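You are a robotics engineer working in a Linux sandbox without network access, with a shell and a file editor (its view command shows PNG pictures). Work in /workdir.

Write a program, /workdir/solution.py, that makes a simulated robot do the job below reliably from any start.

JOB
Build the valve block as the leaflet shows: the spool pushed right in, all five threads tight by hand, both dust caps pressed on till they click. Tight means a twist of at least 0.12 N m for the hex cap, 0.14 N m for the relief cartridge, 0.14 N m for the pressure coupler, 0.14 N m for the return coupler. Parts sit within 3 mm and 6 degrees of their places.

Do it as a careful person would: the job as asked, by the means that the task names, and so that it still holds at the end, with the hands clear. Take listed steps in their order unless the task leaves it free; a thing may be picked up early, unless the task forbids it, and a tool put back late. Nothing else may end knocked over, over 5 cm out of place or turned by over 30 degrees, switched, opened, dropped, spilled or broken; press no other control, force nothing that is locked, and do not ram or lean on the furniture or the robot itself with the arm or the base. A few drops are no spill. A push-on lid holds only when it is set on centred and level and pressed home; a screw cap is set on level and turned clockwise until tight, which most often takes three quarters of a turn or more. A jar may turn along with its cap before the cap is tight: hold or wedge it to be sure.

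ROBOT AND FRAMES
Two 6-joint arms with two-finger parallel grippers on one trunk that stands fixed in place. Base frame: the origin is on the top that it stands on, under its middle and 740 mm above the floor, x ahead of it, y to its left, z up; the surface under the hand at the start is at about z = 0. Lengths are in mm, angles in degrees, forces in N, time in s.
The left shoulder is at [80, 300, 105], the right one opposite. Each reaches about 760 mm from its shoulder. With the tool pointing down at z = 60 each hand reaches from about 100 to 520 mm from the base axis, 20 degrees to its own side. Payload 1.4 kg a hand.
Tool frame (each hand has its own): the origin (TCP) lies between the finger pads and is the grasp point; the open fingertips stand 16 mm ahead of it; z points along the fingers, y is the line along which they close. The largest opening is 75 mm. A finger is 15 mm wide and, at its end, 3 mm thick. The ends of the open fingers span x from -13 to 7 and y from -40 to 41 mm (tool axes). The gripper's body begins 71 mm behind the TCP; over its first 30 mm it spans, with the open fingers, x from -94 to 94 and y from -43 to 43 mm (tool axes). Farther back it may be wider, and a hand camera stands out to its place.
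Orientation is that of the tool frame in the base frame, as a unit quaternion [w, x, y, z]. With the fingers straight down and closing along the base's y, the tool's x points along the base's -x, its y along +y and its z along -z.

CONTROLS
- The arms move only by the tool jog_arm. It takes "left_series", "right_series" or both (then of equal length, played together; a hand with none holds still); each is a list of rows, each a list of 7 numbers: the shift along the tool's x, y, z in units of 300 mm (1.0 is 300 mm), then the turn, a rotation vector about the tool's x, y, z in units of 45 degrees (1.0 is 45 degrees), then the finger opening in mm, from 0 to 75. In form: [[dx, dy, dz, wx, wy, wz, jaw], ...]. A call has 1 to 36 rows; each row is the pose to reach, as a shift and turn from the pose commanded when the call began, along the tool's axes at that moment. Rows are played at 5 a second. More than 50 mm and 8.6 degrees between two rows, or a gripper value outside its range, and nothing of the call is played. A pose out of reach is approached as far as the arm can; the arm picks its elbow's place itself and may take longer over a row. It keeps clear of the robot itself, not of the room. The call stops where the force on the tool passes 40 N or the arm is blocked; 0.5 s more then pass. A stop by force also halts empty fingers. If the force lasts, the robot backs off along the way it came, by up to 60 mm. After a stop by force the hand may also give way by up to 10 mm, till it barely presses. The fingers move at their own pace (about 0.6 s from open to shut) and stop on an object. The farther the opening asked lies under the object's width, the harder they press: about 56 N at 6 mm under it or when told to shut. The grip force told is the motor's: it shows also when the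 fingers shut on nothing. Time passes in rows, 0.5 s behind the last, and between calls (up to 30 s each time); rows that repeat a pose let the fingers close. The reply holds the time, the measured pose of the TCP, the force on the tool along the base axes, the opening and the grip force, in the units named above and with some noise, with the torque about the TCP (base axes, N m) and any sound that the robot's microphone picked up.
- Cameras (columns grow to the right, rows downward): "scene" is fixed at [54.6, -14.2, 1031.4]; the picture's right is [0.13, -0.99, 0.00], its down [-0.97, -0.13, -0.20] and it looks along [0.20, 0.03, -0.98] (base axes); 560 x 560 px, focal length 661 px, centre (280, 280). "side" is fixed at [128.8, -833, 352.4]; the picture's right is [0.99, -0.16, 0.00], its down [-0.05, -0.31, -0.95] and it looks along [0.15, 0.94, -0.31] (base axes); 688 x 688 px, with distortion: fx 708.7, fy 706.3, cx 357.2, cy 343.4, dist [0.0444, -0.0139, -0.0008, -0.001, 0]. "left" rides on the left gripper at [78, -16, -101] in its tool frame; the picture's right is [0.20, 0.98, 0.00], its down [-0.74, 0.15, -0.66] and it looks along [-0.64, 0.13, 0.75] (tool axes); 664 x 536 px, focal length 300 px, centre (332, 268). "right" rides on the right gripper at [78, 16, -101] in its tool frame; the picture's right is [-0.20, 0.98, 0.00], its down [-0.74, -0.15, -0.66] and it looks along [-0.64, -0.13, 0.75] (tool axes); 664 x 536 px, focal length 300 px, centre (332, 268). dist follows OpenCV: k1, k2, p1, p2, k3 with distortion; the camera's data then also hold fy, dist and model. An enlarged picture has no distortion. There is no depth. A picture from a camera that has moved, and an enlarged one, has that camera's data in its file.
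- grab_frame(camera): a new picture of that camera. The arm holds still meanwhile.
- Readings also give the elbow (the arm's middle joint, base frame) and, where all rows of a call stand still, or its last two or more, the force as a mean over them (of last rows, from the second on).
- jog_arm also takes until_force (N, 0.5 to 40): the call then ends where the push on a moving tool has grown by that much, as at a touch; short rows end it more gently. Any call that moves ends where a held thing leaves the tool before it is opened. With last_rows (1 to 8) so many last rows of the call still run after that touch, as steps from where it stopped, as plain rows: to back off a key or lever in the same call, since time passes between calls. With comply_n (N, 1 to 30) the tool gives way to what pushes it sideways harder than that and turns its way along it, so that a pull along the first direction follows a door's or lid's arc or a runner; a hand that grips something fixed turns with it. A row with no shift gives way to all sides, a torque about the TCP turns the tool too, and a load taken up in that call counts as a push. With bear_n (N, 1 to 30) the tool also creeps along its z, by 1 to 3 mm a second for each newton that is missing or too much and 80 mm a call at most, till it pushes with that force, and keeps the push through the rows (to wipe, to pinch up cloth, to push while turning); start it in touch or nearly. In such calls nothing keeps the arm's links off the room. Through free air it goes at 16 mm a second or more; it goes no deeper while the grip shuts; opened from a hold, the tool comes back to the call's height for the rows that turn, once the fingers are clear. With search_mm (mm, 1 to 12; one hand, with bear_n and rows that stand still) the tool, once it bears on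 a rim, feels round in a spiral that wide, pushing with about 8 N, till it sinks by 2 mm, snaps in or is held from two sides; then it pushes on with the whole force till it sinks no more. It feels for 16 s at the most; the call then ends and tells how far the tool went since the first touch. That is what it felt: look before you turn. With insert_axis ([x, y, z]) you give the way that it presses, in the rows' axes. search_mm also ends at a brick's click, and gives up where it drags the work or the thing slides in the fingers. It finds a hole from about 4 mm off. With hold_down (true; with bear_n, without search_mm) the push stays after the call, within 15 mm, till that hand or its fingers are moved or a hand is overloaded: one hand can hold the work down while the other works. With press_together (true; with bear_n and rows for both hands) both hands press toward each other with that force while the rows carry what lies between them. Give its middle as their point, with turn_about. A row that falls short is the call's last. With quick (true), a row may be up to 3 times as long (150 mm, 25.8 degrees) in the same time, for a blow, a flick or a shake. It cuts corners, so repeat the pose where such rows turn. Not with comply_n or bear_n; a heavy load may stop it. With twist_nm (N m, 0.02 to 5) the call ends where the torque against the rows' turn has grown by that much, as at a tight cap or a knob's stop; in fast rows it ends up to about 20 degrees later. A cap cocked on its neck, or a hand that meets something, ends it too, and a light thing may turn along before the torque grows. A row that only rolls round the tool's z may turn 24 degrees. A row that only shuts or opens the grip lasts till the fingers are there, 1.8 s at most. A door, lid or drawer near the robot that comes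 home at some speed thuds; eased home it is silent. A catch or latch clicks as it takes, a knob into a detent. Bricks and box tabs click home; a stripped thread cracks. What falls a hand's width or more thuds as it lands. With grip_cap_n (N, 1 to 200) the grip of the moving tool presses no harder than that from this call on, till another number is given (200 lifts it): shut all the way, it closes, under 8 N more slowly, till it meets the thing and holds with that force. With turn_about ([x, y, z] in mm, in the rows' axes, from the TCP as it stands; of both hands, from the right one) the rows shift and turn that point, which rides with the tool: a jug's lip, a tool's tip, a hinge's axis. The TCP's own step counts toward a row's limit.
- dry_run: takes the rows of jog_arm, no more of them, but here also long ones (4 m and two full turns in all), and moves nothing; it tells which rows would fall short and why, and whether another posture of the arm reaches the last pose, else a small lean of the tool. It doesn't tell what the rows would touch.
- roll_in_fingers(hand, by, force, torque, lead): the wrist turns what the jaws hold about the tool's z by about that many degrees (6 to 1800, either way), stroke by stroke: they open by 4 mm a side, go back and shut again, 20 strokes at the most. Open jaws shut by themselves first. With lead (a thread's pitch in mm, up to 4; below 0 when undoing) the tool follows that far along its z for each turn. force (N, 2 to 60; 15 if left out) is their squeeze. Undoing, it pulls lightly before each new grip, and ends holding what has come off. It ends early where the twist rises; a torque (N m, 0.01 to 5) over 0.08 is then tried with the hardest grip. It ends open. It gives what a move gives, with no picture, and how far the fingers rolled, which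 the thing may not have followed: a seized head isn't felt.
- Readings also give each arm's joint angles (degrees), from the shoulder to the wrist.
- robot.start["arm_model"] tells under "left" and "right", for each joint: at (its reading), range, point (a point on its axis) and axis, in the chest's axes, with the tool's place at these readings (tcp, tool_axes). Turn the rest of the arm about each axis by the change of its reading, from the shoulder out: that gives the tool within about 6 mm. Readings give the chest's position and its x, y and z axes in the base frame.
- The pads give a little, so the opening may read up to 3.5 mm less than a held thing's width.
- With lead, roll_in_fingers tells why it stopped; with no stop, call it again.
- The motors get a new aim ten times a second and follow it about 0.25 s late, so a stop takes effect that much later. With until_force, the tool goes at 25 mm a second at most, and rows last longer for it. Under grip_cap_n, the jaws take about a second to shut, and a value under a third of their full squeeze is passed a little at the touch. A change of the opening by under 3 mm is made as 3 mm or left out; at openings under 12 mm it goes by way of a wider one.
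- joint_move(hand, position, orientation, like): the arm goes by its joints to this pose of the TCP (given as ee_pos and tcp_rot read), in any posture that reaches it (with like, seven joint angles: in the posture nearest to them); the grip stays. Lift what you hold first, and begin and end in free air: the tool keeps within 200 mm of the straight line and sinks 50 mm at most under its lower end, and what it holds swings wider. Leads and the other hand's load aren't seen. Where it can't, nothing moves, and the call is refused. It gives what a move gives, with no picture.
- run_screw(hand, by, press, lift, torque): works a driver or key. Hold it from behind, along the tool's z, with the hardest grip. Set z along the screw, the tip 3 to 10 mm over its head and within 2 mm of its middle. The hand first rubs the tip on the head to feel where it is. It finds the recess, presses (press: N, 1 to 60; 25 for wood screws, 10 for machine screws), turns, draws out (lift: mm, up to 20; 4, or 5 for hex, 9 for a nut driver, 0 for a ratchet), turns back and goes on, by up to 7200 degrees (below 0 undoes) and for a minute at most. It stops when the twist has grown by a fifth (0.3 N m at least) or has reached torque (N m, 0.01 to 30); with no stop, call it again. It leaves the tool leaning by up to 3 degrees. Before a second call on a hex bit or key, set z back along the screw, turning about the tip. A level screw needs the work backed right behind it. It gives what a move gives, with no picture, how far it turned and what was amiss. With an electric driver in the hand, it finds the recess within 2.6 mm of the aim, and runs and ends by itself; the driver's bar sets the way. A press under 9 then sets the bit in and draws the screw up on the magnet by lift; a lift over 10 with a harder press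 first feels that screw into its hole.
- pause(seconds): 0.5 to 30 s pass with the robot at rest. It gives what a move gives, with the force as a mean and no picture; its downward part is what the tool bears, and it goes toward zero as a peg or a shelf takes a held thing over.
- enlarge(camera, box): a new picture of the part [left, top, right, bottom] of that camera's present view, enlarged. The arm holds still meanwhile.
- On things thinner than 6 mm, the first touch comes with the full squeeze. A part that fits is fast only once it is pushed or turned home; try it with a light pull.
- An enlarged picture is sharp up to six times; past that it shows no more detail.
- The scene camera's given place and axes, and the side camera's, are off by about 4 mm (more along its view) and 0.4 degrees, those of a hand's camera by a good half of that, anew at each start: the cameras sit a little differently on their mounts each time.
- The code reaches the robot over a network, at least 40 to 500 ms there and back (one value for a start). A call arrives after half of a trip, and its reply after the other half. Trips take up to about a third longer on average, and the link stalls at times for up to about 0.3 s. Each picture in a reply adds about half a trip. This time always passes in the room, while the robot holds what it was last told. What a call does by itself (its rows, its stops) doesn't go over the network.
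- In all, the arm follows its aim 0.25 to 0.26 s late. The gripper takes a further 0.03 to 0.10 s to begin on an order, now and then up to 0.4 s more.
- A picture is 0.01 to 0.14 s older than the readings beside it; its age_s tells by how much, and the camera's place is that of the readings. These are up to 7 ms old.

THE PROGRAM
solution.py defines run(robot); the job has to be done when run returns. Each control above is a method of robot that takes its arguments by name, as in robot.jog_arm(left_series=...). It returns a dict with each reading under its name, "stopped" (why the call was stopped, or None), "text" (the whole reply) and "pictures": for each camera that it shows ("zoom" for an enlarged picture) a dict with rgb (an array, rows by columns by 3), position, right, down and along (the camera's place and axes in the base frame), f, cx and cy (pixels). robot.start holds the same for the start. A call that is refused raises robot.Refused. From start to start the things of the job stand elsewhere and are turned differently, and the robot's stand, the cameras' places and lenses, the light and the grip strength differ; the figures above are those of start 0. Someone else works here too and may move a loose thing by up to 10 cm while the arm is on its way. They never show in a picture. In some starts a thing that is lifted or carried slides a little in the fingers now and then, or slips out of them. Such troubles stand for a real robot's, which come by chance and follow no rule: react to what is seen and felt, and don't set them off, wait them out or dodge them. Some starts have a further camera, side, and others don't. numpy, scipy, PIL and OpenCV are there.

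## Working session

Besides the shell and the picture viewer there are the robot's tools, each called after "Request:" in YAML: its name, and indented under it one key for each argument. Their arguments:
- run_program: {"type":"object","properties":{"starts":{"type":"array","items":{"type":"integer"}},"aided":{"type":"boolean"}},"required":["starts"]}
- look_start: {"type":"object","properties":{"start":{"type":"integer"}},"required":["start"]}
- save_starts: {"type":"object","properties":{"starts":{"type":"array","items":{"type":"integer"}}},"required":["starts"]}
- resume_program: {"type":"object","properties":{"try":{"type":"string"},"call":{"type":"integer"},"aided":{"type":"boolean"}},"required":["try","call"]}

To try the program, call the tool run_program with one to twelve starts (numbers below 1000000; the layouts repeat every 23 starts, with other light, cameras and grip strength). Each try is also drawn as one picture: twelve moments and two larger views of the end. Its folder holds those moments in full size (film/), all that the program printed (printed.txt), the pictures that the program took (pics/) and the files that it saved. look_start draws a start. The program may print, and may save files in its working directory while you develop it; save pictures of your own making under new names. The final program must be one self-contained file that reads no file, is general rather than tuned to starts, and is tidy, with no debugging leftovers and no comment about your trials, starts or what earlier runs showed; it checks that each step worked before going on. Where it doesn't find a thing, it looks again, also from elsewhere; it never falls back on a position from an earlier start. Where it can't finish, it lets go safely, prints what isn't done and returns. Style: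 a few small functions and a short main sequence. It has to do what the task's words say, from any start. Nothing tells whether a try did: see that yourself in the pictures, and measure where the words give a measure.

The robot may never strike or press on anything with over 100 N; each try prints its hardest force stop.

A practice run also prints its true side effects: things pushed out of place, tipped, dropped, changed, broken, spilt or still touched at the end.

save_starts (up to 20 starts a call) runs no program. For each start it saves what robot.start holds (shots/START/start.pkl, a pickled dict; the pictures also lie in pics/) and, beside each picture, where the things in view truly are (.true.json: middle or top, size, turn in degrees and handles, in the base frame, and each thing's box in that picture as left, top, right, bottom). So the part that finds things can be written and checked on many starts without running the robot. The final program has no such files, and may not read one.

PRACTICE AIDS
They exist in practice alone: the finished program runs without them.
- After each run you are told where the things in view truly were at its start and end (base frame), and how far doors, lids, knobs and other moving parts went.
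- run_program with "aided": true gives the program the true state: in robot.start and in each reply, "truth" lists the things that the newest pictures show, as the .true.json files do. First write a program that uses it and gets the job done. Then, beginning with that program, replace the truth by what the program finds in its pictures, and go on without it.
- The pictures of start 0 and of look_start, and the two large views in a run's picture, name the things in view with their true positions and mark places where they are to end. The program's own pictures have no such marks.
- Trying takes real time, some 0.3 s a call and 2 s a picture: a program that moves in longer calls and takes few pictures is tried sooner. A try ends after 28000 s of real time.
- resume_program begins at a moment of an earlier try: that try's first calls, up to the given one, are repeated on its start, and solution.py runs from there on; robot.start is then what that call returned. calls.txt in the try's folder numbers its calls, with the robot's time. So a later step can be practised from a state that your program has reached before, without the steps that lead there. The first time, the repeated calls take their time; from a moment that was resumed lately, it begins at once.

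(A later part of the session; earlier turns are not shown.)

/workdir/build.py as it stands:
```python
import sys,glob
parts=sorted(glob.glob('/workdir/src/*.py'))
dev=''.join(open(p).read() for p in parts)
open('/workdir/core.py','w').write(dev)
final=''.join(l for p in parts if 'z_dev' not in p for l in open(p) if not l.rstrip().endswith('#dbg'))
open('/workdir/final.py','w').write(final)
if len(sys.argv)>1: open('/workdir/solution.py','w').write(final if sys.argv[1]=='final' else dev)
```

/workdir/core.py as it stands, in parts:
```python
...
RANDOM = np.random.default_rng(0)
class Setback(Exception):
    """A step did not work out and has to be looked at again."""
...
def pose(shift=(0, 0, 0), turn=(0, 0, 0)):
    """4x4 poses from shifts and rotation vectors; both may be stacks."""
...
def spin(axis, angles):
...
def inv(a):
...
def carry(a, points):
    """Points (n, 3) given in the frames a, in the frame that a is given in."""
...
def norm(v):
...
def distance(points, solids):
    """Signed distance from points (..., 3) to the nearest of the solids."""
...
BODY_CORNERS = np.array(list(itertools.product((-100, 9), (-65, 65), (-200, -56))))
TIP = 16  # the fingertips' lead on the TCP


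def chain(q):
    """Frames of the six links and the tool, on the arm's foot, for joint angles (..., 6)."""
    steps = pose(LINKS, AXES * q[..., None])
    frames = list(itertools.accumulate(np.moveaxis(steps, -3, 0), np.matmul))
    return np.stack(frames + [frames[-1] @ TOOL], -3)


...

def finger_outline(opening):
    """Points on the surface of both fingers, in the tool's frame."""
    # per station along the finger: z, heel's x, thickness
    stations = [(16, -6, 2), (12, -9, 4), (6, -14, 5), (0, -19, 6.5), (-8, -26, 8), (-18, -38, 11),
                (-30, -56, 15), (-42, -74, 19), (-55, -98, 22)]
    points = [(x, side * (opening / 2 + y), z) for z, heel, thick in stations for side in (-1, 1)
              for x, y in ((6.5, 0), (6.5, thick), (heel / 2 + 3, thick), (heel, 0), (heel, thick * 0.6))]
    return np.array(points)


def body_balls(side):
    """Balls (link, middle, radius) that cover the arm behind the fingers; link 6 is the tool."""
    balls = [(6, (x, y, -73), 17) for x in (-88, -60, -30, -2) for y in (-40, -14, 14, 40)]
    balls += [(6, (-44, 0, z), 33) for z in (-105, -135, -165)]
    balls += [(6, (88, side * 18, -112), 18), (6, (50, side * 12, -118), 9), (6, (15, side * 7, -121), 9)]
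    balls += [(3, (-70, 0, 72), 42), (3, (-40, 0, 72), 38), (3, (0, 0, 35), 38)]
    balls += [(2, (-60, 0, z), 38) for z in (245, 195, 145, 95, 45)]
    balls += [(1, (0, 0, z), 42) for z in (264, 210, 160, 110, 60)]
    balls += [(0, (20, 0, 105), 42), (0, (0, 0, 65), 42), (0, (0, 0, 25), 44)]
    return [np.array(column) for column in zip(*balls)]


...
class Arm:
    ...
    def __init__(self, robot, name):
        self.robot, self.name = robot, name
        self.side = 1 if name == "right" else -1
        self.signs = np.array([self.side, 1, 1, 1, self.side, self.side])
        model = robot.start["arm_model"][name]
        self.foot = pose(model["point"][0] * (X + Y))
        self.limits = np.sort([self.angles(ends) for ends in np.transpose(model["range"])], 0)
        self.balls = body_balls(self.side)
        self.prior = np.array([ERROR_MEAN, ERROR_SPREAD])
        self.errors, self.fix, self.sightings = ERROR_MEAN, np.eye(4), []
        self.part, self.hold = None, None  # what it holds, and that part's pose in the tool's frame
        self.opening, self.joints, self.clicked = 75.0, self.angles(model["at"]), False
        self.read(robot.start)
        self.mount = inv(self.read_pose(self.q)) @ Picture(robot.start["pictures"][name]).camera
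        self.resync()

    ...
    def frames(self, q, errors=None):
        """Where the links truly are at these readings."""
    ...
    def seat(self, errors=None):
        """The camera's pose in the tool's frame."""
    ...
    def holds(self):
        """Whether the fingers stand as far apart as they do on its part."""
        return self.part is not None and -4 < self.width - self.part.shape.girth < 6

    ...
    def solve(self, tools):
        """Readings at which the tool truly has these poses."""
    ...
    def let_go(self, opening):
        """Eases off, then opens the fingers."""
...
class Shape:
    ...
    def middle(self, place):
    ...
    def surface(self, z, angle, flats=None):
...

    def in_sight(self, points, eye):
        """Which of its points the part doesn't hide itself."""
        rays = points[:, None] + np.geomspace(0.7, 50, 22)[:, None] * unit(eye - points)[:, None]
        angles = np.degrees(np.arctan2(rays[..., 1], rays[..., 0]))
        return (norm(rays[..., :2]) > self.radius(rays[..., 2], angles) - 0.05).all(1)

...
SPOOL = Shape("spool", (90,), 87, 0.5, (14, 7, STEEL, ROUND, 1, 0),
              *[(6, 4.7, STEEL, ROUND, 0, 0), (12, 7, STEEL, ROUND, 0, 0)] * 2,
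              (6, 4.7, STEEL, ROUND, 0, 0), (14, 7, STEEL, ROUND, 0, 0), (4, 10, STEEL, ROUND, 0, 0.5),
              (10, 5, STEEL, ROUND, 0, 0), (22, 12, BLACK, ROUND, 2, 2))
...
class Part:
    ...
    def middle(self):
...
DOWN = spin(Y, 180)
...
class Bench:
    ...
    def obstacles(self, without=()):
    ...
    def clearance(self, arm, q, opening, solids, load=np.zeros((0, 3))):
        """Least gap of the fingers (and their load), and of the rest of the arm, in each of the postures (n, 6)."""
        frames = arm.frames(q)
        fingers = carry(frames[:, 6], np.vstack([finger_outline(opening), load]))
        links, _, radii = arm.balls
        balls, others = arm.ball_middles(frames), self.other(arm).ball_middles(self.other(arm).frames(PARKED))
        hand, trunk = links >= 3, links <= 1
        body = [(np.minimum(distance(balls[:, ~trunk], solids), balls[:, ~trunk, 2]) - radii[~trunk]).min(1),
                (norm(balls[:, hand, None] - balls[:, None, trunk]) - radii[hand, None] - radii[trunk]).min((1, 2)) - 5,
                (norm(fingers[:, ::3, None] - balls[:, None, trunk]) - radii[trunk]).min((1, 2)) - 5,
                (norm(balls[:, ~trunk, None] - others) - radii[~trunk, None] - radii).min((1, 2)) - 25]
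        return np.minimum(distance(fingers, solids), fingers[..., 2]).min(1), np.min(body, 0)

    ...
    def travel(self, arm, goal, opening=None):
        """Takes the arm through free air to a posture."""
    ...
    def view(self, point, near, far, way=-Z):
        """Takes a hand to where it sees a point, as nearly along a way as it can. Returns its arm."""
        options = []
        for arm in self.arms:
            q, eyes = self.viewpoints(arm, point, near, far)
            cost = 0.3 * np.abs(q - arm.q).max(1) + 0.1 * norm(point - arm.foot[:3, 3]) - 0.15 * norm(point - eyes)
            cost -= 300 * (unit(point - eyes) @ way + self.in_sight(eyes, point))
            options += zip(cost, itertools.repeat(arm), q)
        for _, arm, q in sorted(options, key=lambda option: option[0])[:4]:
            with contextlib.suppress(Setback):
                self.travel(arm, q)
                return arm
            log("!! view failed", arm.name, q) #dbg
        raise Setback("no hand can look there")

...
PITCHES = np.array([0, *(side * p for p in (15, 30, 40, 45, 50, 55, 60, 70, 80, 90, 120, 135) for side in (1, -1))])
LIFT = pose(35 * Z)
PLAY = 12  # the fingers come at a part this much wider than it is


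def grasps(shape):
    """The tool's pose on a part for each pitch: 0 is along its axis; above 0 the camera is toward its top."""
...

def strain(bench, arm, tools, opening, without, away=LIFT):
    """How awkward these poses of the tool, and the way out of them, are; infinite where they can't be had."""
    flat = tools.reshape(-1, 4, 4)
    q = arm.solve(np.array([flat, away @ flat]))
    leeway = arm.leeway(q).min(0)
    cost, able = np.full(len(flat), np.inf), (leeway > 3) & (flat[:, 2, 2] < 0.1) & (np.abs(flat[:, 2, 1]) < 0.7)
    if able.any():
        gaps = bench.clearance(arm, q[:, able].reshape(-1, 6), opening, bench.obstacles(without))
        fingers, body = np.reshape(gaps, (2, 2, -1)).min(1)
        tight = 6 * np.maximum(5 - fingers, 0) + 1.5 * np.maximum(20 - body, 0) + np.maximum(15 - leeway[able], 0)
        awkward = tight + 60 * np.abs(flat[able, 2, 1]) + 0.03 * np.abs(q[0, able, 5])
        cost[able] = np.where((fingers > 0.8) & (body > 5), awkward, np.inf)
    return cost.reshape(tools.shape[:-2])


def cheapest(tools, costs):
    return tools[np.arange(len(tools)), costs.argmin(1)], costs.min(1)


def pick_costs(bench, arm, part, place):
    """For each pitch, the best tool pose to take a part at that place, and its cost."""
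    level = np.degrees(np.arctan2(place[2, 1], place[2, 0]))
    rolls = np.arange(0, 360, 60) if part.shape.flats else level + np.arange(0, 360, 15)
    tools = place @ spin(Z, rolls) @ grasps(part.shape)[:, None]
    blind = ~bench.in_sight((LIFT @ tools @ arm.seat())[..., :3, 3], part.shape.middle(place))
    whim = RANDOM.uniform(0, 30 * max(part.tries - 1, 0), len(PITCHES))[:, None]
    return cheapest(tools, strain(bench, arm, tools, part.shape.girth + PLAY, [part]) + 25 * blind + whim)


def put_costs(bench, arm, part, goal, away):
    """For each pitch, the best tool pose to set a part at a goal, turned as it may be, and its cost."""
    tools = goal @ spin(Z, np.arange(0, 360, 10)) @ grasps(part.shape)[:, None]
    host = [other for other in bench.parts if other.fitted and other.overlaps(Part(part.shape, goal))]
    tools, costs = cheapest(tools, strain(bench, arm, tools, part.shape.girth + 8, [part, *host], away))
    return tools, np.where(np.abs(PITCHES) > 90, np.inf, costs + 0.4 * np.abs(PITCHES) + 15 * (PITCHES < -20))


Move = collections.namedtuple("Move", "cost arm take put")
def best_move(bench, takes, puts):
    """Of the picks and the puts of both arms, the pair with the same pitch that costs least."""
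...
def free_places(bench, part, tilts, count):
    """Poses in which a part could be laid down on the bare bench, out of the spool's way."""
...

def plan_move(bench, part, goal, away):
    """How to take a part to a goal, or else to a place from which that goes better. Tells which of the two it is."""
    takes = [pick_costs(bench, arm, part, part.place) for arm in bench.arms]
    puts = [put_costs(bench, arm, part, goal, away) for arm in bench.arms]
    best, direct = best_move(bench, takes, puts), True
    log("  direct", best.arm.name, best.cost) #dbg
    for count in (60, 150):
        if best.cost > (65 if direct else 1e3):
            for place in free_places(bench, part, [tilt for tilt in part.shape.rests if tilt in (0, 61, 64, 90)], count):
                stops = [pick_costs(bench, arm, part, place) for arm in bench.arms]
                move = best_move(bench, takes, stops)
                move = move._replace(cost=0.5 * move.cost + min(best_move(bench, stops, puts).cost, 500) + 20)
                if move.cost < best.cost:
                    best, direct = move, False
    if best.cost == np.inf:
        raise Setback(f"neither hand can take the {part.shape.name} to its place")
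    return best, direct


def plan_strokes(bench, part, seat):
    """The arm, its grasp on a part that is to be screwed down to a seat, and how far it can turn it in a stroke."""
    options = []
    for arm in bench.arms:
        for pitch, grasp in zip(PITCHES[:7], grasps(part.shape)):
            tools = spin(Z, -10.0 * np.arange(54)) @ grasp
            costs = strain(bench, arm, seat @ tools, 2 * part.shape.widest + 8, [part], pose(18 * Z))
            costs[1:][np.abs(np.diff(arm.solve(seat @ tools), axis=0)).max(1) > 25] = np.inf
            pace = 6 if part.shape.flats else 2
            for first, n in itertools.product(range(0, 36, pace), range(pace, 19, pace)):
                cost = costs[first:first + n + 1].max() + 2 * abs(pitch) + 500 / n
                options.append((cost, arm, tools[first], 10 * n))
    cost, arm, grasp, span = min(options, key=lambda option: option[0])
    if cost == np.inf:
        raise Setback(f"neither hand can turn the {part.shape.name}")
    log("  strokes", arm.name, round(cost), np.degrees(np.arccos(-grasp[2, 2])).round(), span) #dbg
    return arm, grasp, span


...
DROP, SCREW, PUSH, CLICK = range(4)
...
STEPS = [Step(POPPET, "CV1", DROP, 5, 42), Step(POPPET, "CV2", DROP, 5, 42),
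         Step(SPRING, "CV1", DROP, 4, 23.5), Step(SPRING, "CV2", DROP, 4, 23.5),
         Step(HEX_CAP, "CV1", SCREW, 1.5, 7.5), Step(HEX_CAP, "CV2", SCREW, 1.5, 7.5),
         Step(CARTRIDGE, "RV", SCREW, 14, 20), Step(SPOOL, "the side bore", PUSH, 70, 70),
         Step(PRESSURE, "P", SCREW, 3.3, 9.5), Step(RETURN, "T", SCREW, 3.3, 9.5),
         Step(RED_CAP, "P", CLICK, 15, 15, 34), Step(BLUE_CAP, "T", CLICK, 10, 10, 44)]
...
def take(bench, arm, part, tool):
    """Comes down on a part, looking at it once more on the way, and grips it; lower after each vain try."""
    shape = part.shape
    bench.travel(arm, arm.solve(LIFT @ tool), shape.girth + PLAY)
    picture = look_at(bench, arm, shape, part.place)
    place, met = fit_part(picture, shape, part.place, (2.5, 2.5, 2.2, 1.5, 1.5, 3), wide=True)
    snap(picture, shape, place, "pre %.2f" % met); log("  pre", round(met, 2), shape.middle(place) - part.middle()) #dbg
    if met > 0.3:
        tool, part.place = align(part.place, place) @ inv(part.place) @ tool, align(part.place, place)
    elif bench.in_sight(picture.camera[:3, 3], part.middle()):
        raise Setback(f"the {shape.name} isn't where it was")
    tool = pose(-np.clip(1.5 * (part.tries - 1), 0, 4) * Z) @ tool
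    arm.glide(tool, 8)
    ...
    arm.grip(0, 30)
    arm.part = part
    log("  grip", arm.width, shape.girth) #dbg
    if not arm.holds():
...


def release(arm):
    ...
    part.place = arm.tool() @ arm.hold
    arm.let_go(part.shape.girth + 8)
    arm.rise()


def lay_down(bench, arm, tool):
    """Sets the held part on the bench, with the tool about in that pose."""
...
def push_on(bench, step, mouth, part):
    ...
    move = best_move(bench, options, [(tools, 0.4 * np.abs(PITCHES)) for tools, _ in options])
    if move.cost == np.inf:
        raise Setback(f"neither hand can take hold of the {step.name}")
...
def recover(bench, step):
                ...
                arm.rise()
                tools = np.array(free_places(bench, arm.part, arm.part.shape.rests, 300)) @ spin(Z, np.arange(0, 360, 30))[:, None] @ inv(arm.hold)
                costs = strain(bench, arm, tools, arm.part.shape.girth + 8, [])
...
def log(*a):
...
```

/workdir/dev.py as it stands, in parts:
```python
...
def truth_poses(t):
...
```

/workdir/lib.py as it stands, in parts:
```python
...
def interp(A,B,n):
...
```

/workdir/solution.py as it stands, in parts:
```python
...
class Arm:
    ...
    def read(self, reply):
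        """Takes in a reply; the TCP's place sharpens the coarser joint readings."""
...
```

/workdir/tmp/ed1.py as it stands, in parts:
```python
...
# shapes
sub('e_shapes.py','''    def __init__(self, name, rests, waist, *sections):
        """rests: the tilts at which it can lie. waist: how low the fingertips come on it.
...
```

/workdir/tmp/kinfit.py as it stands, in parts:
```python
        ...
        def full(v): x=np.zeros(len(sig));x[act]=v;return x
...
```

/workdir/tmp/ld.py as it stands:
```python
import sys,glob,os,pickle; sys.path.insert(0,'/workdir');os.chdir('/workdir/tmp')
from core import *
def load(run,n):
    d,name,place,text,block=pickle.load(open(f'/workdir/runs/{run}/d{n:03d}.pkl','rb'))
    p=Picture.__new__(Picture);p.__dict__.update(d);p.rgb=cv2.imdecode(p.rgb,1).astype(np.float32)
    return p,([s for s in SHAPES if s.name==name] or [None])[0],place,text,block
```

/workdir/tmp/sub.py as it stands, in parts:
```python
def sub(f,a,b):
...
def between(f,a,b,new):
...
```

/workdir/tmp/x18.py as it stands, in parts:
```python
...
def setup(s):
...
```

```bash
cd /workdir/tmp && cat sub.py && cat > e40.py <<'EOF'
from sub import *
between('c_kinematics','TIP = 16 ','\n\ndef chain','''TIP = 16  # the fingertips' lead on the TCP
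# Stations along a finger: z, its heel's x, its thickness.
FINGER = np.array([(-55, -98, 22), (-42, -74, 19), (-30, -56, 15), (-18, -38, 11), (-8, -26, 8), (0, -19, 6.5),
                   (6, -14, 5), (12, -9, 4), (TIP, -6, 2)])
''')
between('c_kinematics','def finger_outline','\n\ndef body_balls','''def finger_outline(opening):
    """Points on the surface of both fingers, in the tool's frame, for one opening or for each of several."""
    points = np.array([(x, side * y, z) for z, heel, thick in FINGER for side in (-1, 1)
                       for x, y in ((6.5, 0.01), (6.5, thick), (heel / 2 + 3, thick), (heel, 0.01), (heel, thick * 0.6))])
    return points + np.multiply.outer(opening, np.sign(points) * Y / 2)
''')
sub('h_bench','''        fingers = carry(frames[:, 6], np.vstack([finger_outline(opening), load]))
''','''        fingers = np.concatenate([carry(frames[:, 6], points) for points in (finger_outline(opening), load)], 1)
''')
sub('e_shapes','''    def in_sight(self, points, eye):''','''    def span(self, tools, slack=0.0):
        """How wide it is between fingers at these poses in its frame, were they larger all round by slack."""
        skin = self.surface(np.linspace(0.3, self.length - 0.3, 25)[:, None], np.arange(0, 360, 15)).reshape(-1, 3)
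        x, y, z = np.moveaxis(carry(inv(tools), skin), -1, 0)
        covered = (z < TIP + slack) & (x < 6.5 + slack) & (x > np.interp(z, *FINGER.T[:2]) - slack)
        return 2 * np.abs(y * covered).max(-1)

    def in_sight(self, points, eye):''')
sub('d_arm','''        self.part, self.hold = None, None  # what it holds, and that part's pose in the tool's frame
''','''        self.part, self.hold, self.girth = None, None, 0  # what it holds, its pose in the tool's frame, and its width there
''')
sub('d_arm','-4 < self.width - self.part.shape.girth < 6','-6 < self.width - self.girth < 6')
sub('i_plan','''PLAY = 12  # the fingers come at a part this much wider than it is
''','''PLAYS = np.array([12, 10, 8.5, 7])  # the fingers come at a part so much wider than it is, as there is room
BARRED = 1000  # a cost from which on a move can't be made
''')
between('i_plan','def strain','\n\ndef cheapest','''def strain(bench, arm, tools, opening, without, away=LIFT):
    """How awkward these poses of the tool, and the way out of them, are."""
    flat, opening = tools.reshape(-1, 4, 4), np.broadcast_to(opening, tools.shape[:-2]).ravel()
    q = arm.solve(np.array([flat, away @ flat]))
    leeway = arm.leeway(q).min(0)
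    cost, able = np.full(len(flat), np.inf), (leeway > 3) & (flat[:, 2, 2] < 0.1) & (np.abs(flat[:, 2, 1]) < 0.7) & (opening < 70)
    if able.any():
        gaps = bench.clearance(arm, q[:, able].reshape(-1, 6), np.tile(opening[able], 2), bench.obstacles(without))
        fingers, body = np.reshape(gaps, (2, 2, -1)).min(1)
        tight = 6 * np.maximum(5 - fingers, 0) + 1.5 * np.maximum(20 - body, 0) + np.maximum(15 - leeway[able], 0)
        cost[able] = tight + 60 * np.abs(flat[able, 2, 1]) + 0.03 * np.abs(q[0, able, 5]) + 3 * BARRED * ((fingers < 1) | (body < 5))
    return cost.reshape(tools.shape[:-2])
''')
between('i_plan','def pick_costs','\n\ndef put_costs','''def blind(bench, arm, tools, point):
    """Whether the hand's camera misses a point on the way down to these poses."""
    return ~bench.in_sight((LIFT @ tools @ arm.seat())[..., :3, 3], point)


def pick_costs(bench, arm, part, place):
    """For each pitch, the best tool pose to take a part at that place, and its cost."""
    level = np.degrees(np.arctan2(place[2, 1], place[2, 0]))
    rolls = np.arange(0, 360, 60) if part.shape.flats else level + np.arange(0, 360, 15)
    tools = place @ spin(Z, rolls) @ grasps(part.shape)[:, None]
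    costs = strain(bench, arm, tools, part.shape.girth + PLAYS[-2], [part]) + 25 * blind(bench, arm, tools, part.shape.middle(place))
    return cheapest(tools, costs + RANDOM.uniform(0, 30 * max(part.tries - 1, 0), len(PITCHES))[:, None])


def any_grasp(bench, arm, part):
    """The best of all grasps across a part or end to end, and its cost: one to get it out of a tight spot with."""
    shape = part.shape
    low, high = np.array([(0, -150, 4, -3, TIP - 7, 0), (360, 150, shape.length - 4, 3, TIP - 3.5, 1.2)])
    tries = RANDOM.uniform(low, high, (4000, 6))
    for spread in (0.05, 0.04, 0.02, 0.01, 0):
        roll, pitch, station, x, z, kind = tries.T
        station, turn = np.where(kind > 1, shape.length / 2, station), np.where(kind > 1, np.outer(X, 90 * np.sign(pitch)), np.outer(Y, pitch))
        holds = spin(Z, roll) @ pose(np.outer(station, Z), turn.T) @ DOWN @ pose(-np.c_[x, 0 * x, z])
        tools, girths = part.place @ holds, shape.span(holds, 2)
        costs = strain(bench, arm, tools, girths + PLAYS[-1], [part]) + 25 * blind(bench, arm, tools, part.middle())
        costs += 8 * (girths - shape.span(holds, -2.5)) + 4 * (z - low[4]) + 0.3 * shape.weight * np.abs(station - shape.length / 2) + 15 * (kind > 1)
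        tries = np.clip(RANDOM.normal(tries[np.argsort(costs)[:50]].repeat(20, 0), spread * (high - low) * (1, 1, 3, 4, 4, 0)), low - (360, 0, 0, 0, 0, 0), high)
    return tools[costs.argmin()], costs.min()
''')
between('i_plan','def plan_move','\n\ndef plan_strokes','''def open_place(bench, arm, part, hold):
    """A pose of the tool to lay a part down in the open, however it is held."""
    places = np.array(free_places(bench, part, part.shape.rests, 300))
    tools = places @ spin(Z, np.arange(0, 360, 30))[:, None] @ inv(hold)
    room = distance(places[:, :3, 3], bench.obstacles([part])) - 0.2 * np.abs(norm(places[:, :3, 3] - arm.foot[:3, 3]) - 320)
    odd = ~np.isin(np.degrees(np.arccos(places[:, 2, 2])).round(), HANDY)
    costs = strain(bench, arm, tools, part.shape.span(inv(hold)) + 8, [part]) - 0.3 * np.minimum(room, 80) + 60 * odd
    return tools.reshape(-1, 4, 4)[costs.argmin()]


def plan_move(bench, part, goal, away):
    """How to take a part to a goal, or else to a place from which that goes better. Tells which of the two it is."""
    takes = [pick_costs(bench, arm, part, part.place) for arm in bench.arms]
    puts = [put_costs(bench, arm, part, goal, away) for arm in bench.arms]
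    best, direct = best_move(bench, takes, puts), True
    log("  direct", best.arm.name, best.cost) #dbg
    for count in (60, 150):
        if best.cost > (65 if direct else 500):
            for place in free_places(bench, part, [tilt for tilt in part.shape.rests if tilt in HANDY], count):
                stops = [pick_costs(bench, arm, part, place) for arm in bench.arms]
                move = best_move(bench, takes, stops)
                move = move._replace(cost=0.5 * move.cost + min(best_move(bench, stops, puts).cost, 500) + 20)
                if move.cost < best.cost:
                    best, direct = move, False
    rest = min(costs.min() for _, costs in puts) + 60
    for arm in bench.arms:
        if rest < best.cost:
            tool, cost = any_grasp(bench, arm, part)
            log("  any grasp", arm.name, best.cost, rest, cost) #dbg
            if rest + 0.5 * cost < best.cost:
                best, direct = Move(rest + 0.5 * cost, arm, tool, open_place(bench, arm, part, inv(tool) @ part.place)), False
    if best.cost > BARRED:
        raise Setback(f"neither hand can take the {part.shape.name} to its place")
    return best, direct
''')
sub('i_plan','BARRED = 1000','HANDY = 0, 61, 64, 90  # tilts at which a part is laid down by choice\nBARRED = 1000')
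sub('i_plan','''    if cost == np.inf:''','''    if cost > BARRED:''')
sub('j_job','if move.cost == np.inf:','if move.cost > BARRED:')
sub('j_job','''    shape = part.shape
    bench.travel(arm, arm.solve(LIFT @ tool), shape.girth + PLAY)
''','''    shape, arm.girth = part.shape, part.shape.span(inv(part.place) @ tool)
    gaps = bench.clearance(arm, arm.solve(np.array([tool] * len(PLAYS))), arm.girth + PLAYS, bench.obstacles([part]))[0]
    log("  play", arm.girth, shape.girth, gaps) #dbg
    bench.travel(arm, arm.solve(LIFT @ tool), arm.girth + PLAYS[np.argmax(gaps > min(gaps[-1] - 0.3, 3))])
''')
sub('j_job','log("  grip", arm.width, shape.girth)','log("  grip", arm.width, arm.girth)')
sub('j_job','arm.let_go(part.shape.girth + 8)','arm.let_go(arm.girth + 8)')
between('j_job','                tools = np.array(free_places','        with contextlib.suppress(Setback):\n            if arm.part:','''                lay_down(bench, arm, open_place(bench, arm, arm.part, arm.hold))
''')
EOF
python3 e40.py && cd .. && python3 build.py dev && cd tmp && cat > x15.py <<'EOF'
from x18 import *
for s in map(int,sys.argv[1:]):
    t0=time.time();b=setup(s);out=[]
    for st in STEPS:
        ps=[p for p in b.parts if p.shape is st.shape and not p.fitted]
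        if not ps: out.append('?');continue
        p=ps[0];mouth=b.block@st.local;goal,hover=mouth@pose(-st.entry*Z),pose((st.entry+8)*mouth[:3,2]);o=''
        if st.shape is SPOOL: p.place=max(dev.truth_poses(p.truth),key=lambda P:P[:3,2]@b.block[:3,0])
        try:
            for k in range(4):
                m,d=plan_move(b,p,goal,pose(15*Z)@hover);o+='%d%s'%(m.cost,'' if d else '>')
                if d: break
                p.place=m.put@inv(m.take)@p.place
            p.place=mouth@pose(-st.seat*Z);p.fitted=True
            if st.kind==SCREW: o+='/%d'%plan_strokes(b,p,p.place)[2]
        except Setback as e: o+='FAIL';p.place=mouth@pose(-st.seat*Z);p.fitted=True
        out.append(o)
    print(s,' '.join(out),round(time.time()-t0),flush=True)
EOF
(OMP_NUM_THREADS=1 python3 x15.py 4 8 10 13 14 15 > a.txt 2>&1 & OMP_NUM_THREADS=1 python3 x15.py 18 19 21 22 20 3 > b.txt 2>&1; wait; cat a.txt b.txt)
```

```text
def sub(f,a,b):
    p='/workdir/src/'+f;s=open(p).read();assert s.count(a)==1,(f,s.count(a),a);open(p,'w').write(s.replace(a,b))
def between(f,a,b,new):
    p='/workdir/src/'+f;s=open(p).read();i=s.index(a);j=s.index(b,i) if b else len(s);open(p,'w').write(s[:i]+new+s[j:])
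4 18 22 18 24 26/180 FAIL 45/180 40 47s/180 42/180 7 6 12
8 22 28 22 19 5/180 9/180 36/180 43 46/180 FAIL 7 19 13
10 FAIL 20 FAIL 29 23/180 4/180 39/180 26 22/180 38/160 14 8 39
13 20 20 18 21 0/180 4/180 FAIL 26 29/180 24/160 31 8 14
14 19 18 20 20 0/180 2/180 FAIL 21 42s/180 55/180 16 7 21
15 36 45 45 45 27/60 27/60 35/60 FAIL FAIL 50s/80 26 31 24
18 FAIL 35 43 19 14/180 8/180 41s/180 48 67s/180 FAIL 10 31 36
19 62 19 33 21 0/180 2/180 44s/180 40 94s/180 81s/180 FAIL 7 28
21 18 23 18 57 3/180 4/180 FAIL 59 FAIL 35/180 9 ? 25
22 18 20 18 18 1/180 2/180 20/180 21 FAIL 51s/180 42 18 19
20 18 92s 55 18 2/180 1/180 46s/180 21 56s/180 23/180 42 58s 23
3 18 23 18 94s 1/180 3/180 51s/180 26 46/180 27/160 7 29 12Traceback (most recent call last):
  File "/workdir/tmp/e40.py", line 2, in <module>
    between('c_kinematics','TIP = 16 ','\n\ndef chain','''TIP = 16  # the fingertips' lead on the TCP
    ~~~~~~~^^^^^^^^^^^^^^^^^^^^^^^^^^^^^^^^^^^^^^^^^^^^^^^^^^^^^^^^^^^^^^^^^^^^^^^^^^^^^^^^^^^^^^^^^^
    # Stations along a finger: z, its heel's x, its thickness.
    ^^^^^^^^^^^^^^^^^^^^^^^^^^^^^^^^^^^^^^^^^^^^^^^^^^^^^^^^^^
    FINGER = np.array([(-55, -98, 22), (-42, -74, 19), (-30, -56, 15), (-18, -38, 11), (-8, -26, 8), (0, -19, 6.5),
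    ^^^^^^^^^^^^^^^^^^^^^^^^^^^^^^^^^^^^^^^^^^^^^^^^^^^^^^^^^^^^^^^^^^^^^^^^^^^^^^^^^^^^^^^^^^^^^^^^^^^^^^^^^^^^^^^
                       (6, -14, 5), (12, -9, 4), (TIP, -6, 2)])
                       ^^^^^^^^^^^^^^^^^^^^^^^^^^^^^^^^^^^^^^^^
    ''')
    ^^^^
  File "/workdir/tmp/sub.py", line 4, in between
    p='/workdir/src/'+f;s=open(p).read();i=s.index(a);j=s.index(b,i) if b else len(s);open(p,'w').write(s[:i]+new+s[j:])
                          ~~~~^^^
FileNotFoundError: [Errno 2] No such file or directory: '/workdir/src/c_kinematics'
```

```bash
cd /workdir/tmp && sed -i "s#'/workdir/src/'+f;#'/workdir/src/'+f.removesuffix('.py')+'.py';#" sub.py && python3 e40.py && (cd .. && python3 build.py dev) && cat > x15.py <<'EOF'
from x18 import *
for s in map(int,sys.argv[1:]):
    t0=time.time();b=setup(s);out=[]
    for st in STEPS:
        ps=[p for p in b.parts if p.shape is st.shape and not p.fitted]
        if not ps: out.append('?');continue
        p=ps[0];mouth=b.block@st.local;goal,hover=mouth@pose(-st.entry*Z),pose((st.entry+8)*mouth[:3,2]);o=''
        if st.shape is SPOOL: p.place=max(dev.truth_poses(p.truth),key=lambda P:P[:3,2]@b.block[:3,0])
        try:
            for k in range(4):
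                m,d=plan_move(b,p,goal,pose(15*Z)@hover);o+='%d%s'%(m.cost,'' if d else '>')
                if d: break
                p.place=m.put@inv(m.take)@p.place
            p.place=mouth@pose(-st.seat*Z);p.fitted=True
            if st.kind==SCREW: o+='/%d'%plan_strokes(b,p,p.place)[2]
        except Setback as e: o+='FAIL';p.place=mouth@pose(-st.seat*Z);p.fitted=True
        out.append(o)
    print(s,' '.join(out),round(time.time()-t0),flush=True)
EOF
(OMP_NUM_THREADS=1 python3 x15.py 4 8 10 13 14 15 > a.txt 2>&1 & OMP_NUM_THREADS=1 python3 x15.py 18 19 21 22 20 3 > b.txt 2>&1; wait; cat a.txt b.txt)
```

```text
4 18 22 18 24 26/180 86>60>60>60>/180 45/180 40 46>21/180 35/180 7 6 28
8 22 21 22 19 5/180 9/180 36/180 43 46/180 74>29/180 7 19 20
10 91>53 20 90>18 29 23/180 4/180 39/180 26 22/180 38/160 14 8 39
13 20 20 18 21 0/180 4/180 73>22/180 26 29/180 24/160 30 8 19
14 19 18 20 20 0/180 2/180 71>25/180 21 42>21/180 52/180 16 7 23
15 36 45 45 45 27/60 27/60 35/60 FAIL FAIL 62>41/80 26 31 25
18 81>24 35 42 19 14/180 8/180 42>20/180 48 63>23/180 75>41/180 10 31 50
19 63 19 39 21 0/180 2/180 43>21/180 40 66>47>25/180 75>41/180 80>6 7 50
21 18 22 18 47 3/180 4/180 68>21/180 59 69>44>22/180 35/180 9 ? 30
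22 18 24 18 18 1/180 2/180 20/180 21 73>42>21/180 51>21/180 42 18 27
20 18 91>84>52 55 18 2/180 1/180 45>21/180 21 52>20/180 23/180 42 47>6 32
3 18 23 18 95>73 1/180 3/180 51>20/180 26 46/180 27/160 7 29 34
```

```bash
cd /workdir/tmp && python3 - <<'EOF'
from sub import *
sub('i_plan','rest = min(costs.min() for _, costs in puts) + 60','rest = min(costs.min() for _, costs in puts) + max(115 - 25 * part.tries, 40)')
EOF
(cd .. && python3 build.py dev); sed -i 's/m,d=plan_move/p.tries=1;m,d=plan_move/' x15.py; (OMP_NUM_THREADS=1 python3 x15.py 4 8 10 13 14 0 1 2 5 6 7 > a.txt 2>&1 & OMP_NUM_THREADS=1 python3 x15.py 18 19 21 22 20 3 9 11 12 16 17 > b.txt 2>&1; wait; cat a.txt b.txt)
```

```text
4 18 22 18 24 26/180 116>64/180 45/180 40 45>21/180 35/180 7 6 17
8 22 21 22 19 5/180 9/180 36/180 43 46/180 104>26/180 7 19 18
10 91>53 20 120>18 29 23/180 4/180 39/180 26 22/180 38/160 14 8 33
13 20 20 18 21 0/180 4/180 103>23/180 26 29/180 24/160 30 8 20
14 19 18 20 20 0/180 2/180 101>26/180 21 41>21/180 52/180 16 7 30
0 19 24 20 92>56 22/180 4/180 28/180 26 47/180 23/160 9 7 11
1 18 22 19 21 1/180 4/180 31/180 26 23/180 37/160 9 6 5
2 19 18 18 48>18 0/180 14/180 44/180 21 23/180 53/180 9 15 11
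5 22 25 22 18 5/180 6/180 20/180 43 67>21/180 27/180 13 18 7
6 45 47 35 24 21/180 21/180 40/180 51 51>25/180 44/180 6 6 6
7 27 25 24 24 26/180 7/180 81>28/180 43 56>20/180 49/180 6 19 12
18 111>24 35 42 19 14/180 8/180 42>20/180 48 63>23/180 105>41/180 10 31 45
19 63 19 39 21 0/180 2/180 43>21/180 40 76>23/180 74>33/180 110>6 7 35
21 18 22 18 47 3/180 4/180 70>23/180 59 99>46>25/180 35/180 9 ? 32
22 18 24 18 18 1/180 2/180 20/180 21 103>42>21/180 50>21/180 42 18 31
20 18 90>53 55 18 2/180 1/180 45>21/180 21 53>21/180 23/180 42 47>6 21
3 18 23 18 99>62 1/180 3/180 52>21/180 26 46/180 27/160 7 29 14
9 23 21 20 24 6/180 6/180 54/180 43 23/180 21/180 13 18 4
11 22 18 20 18 5/180 3/180 53/180 43 32/180 26/180 7 20 4
12 18 22 18 20 7/180 5/180 50>20/180 26 47/180 21/160 7 6 6
16 21 18 18 18 3/180 0/180 44>20/180 19 66>21/180 23/180 6 6 9
17 28 ? 20 21 3/180 4/180 43>22/180 26 22/180 41>21/160 9 6 9
```

```bash
cd /workdir && sed -i 's/T0>6000/T0>7500/' src/z_dev.py && python3 build.py dev && python3 -c "import ast;ast.parse(open('solution.py').read())" && ls runs | tail -3
```

```text
018_start117
018_start119
018_start120
```

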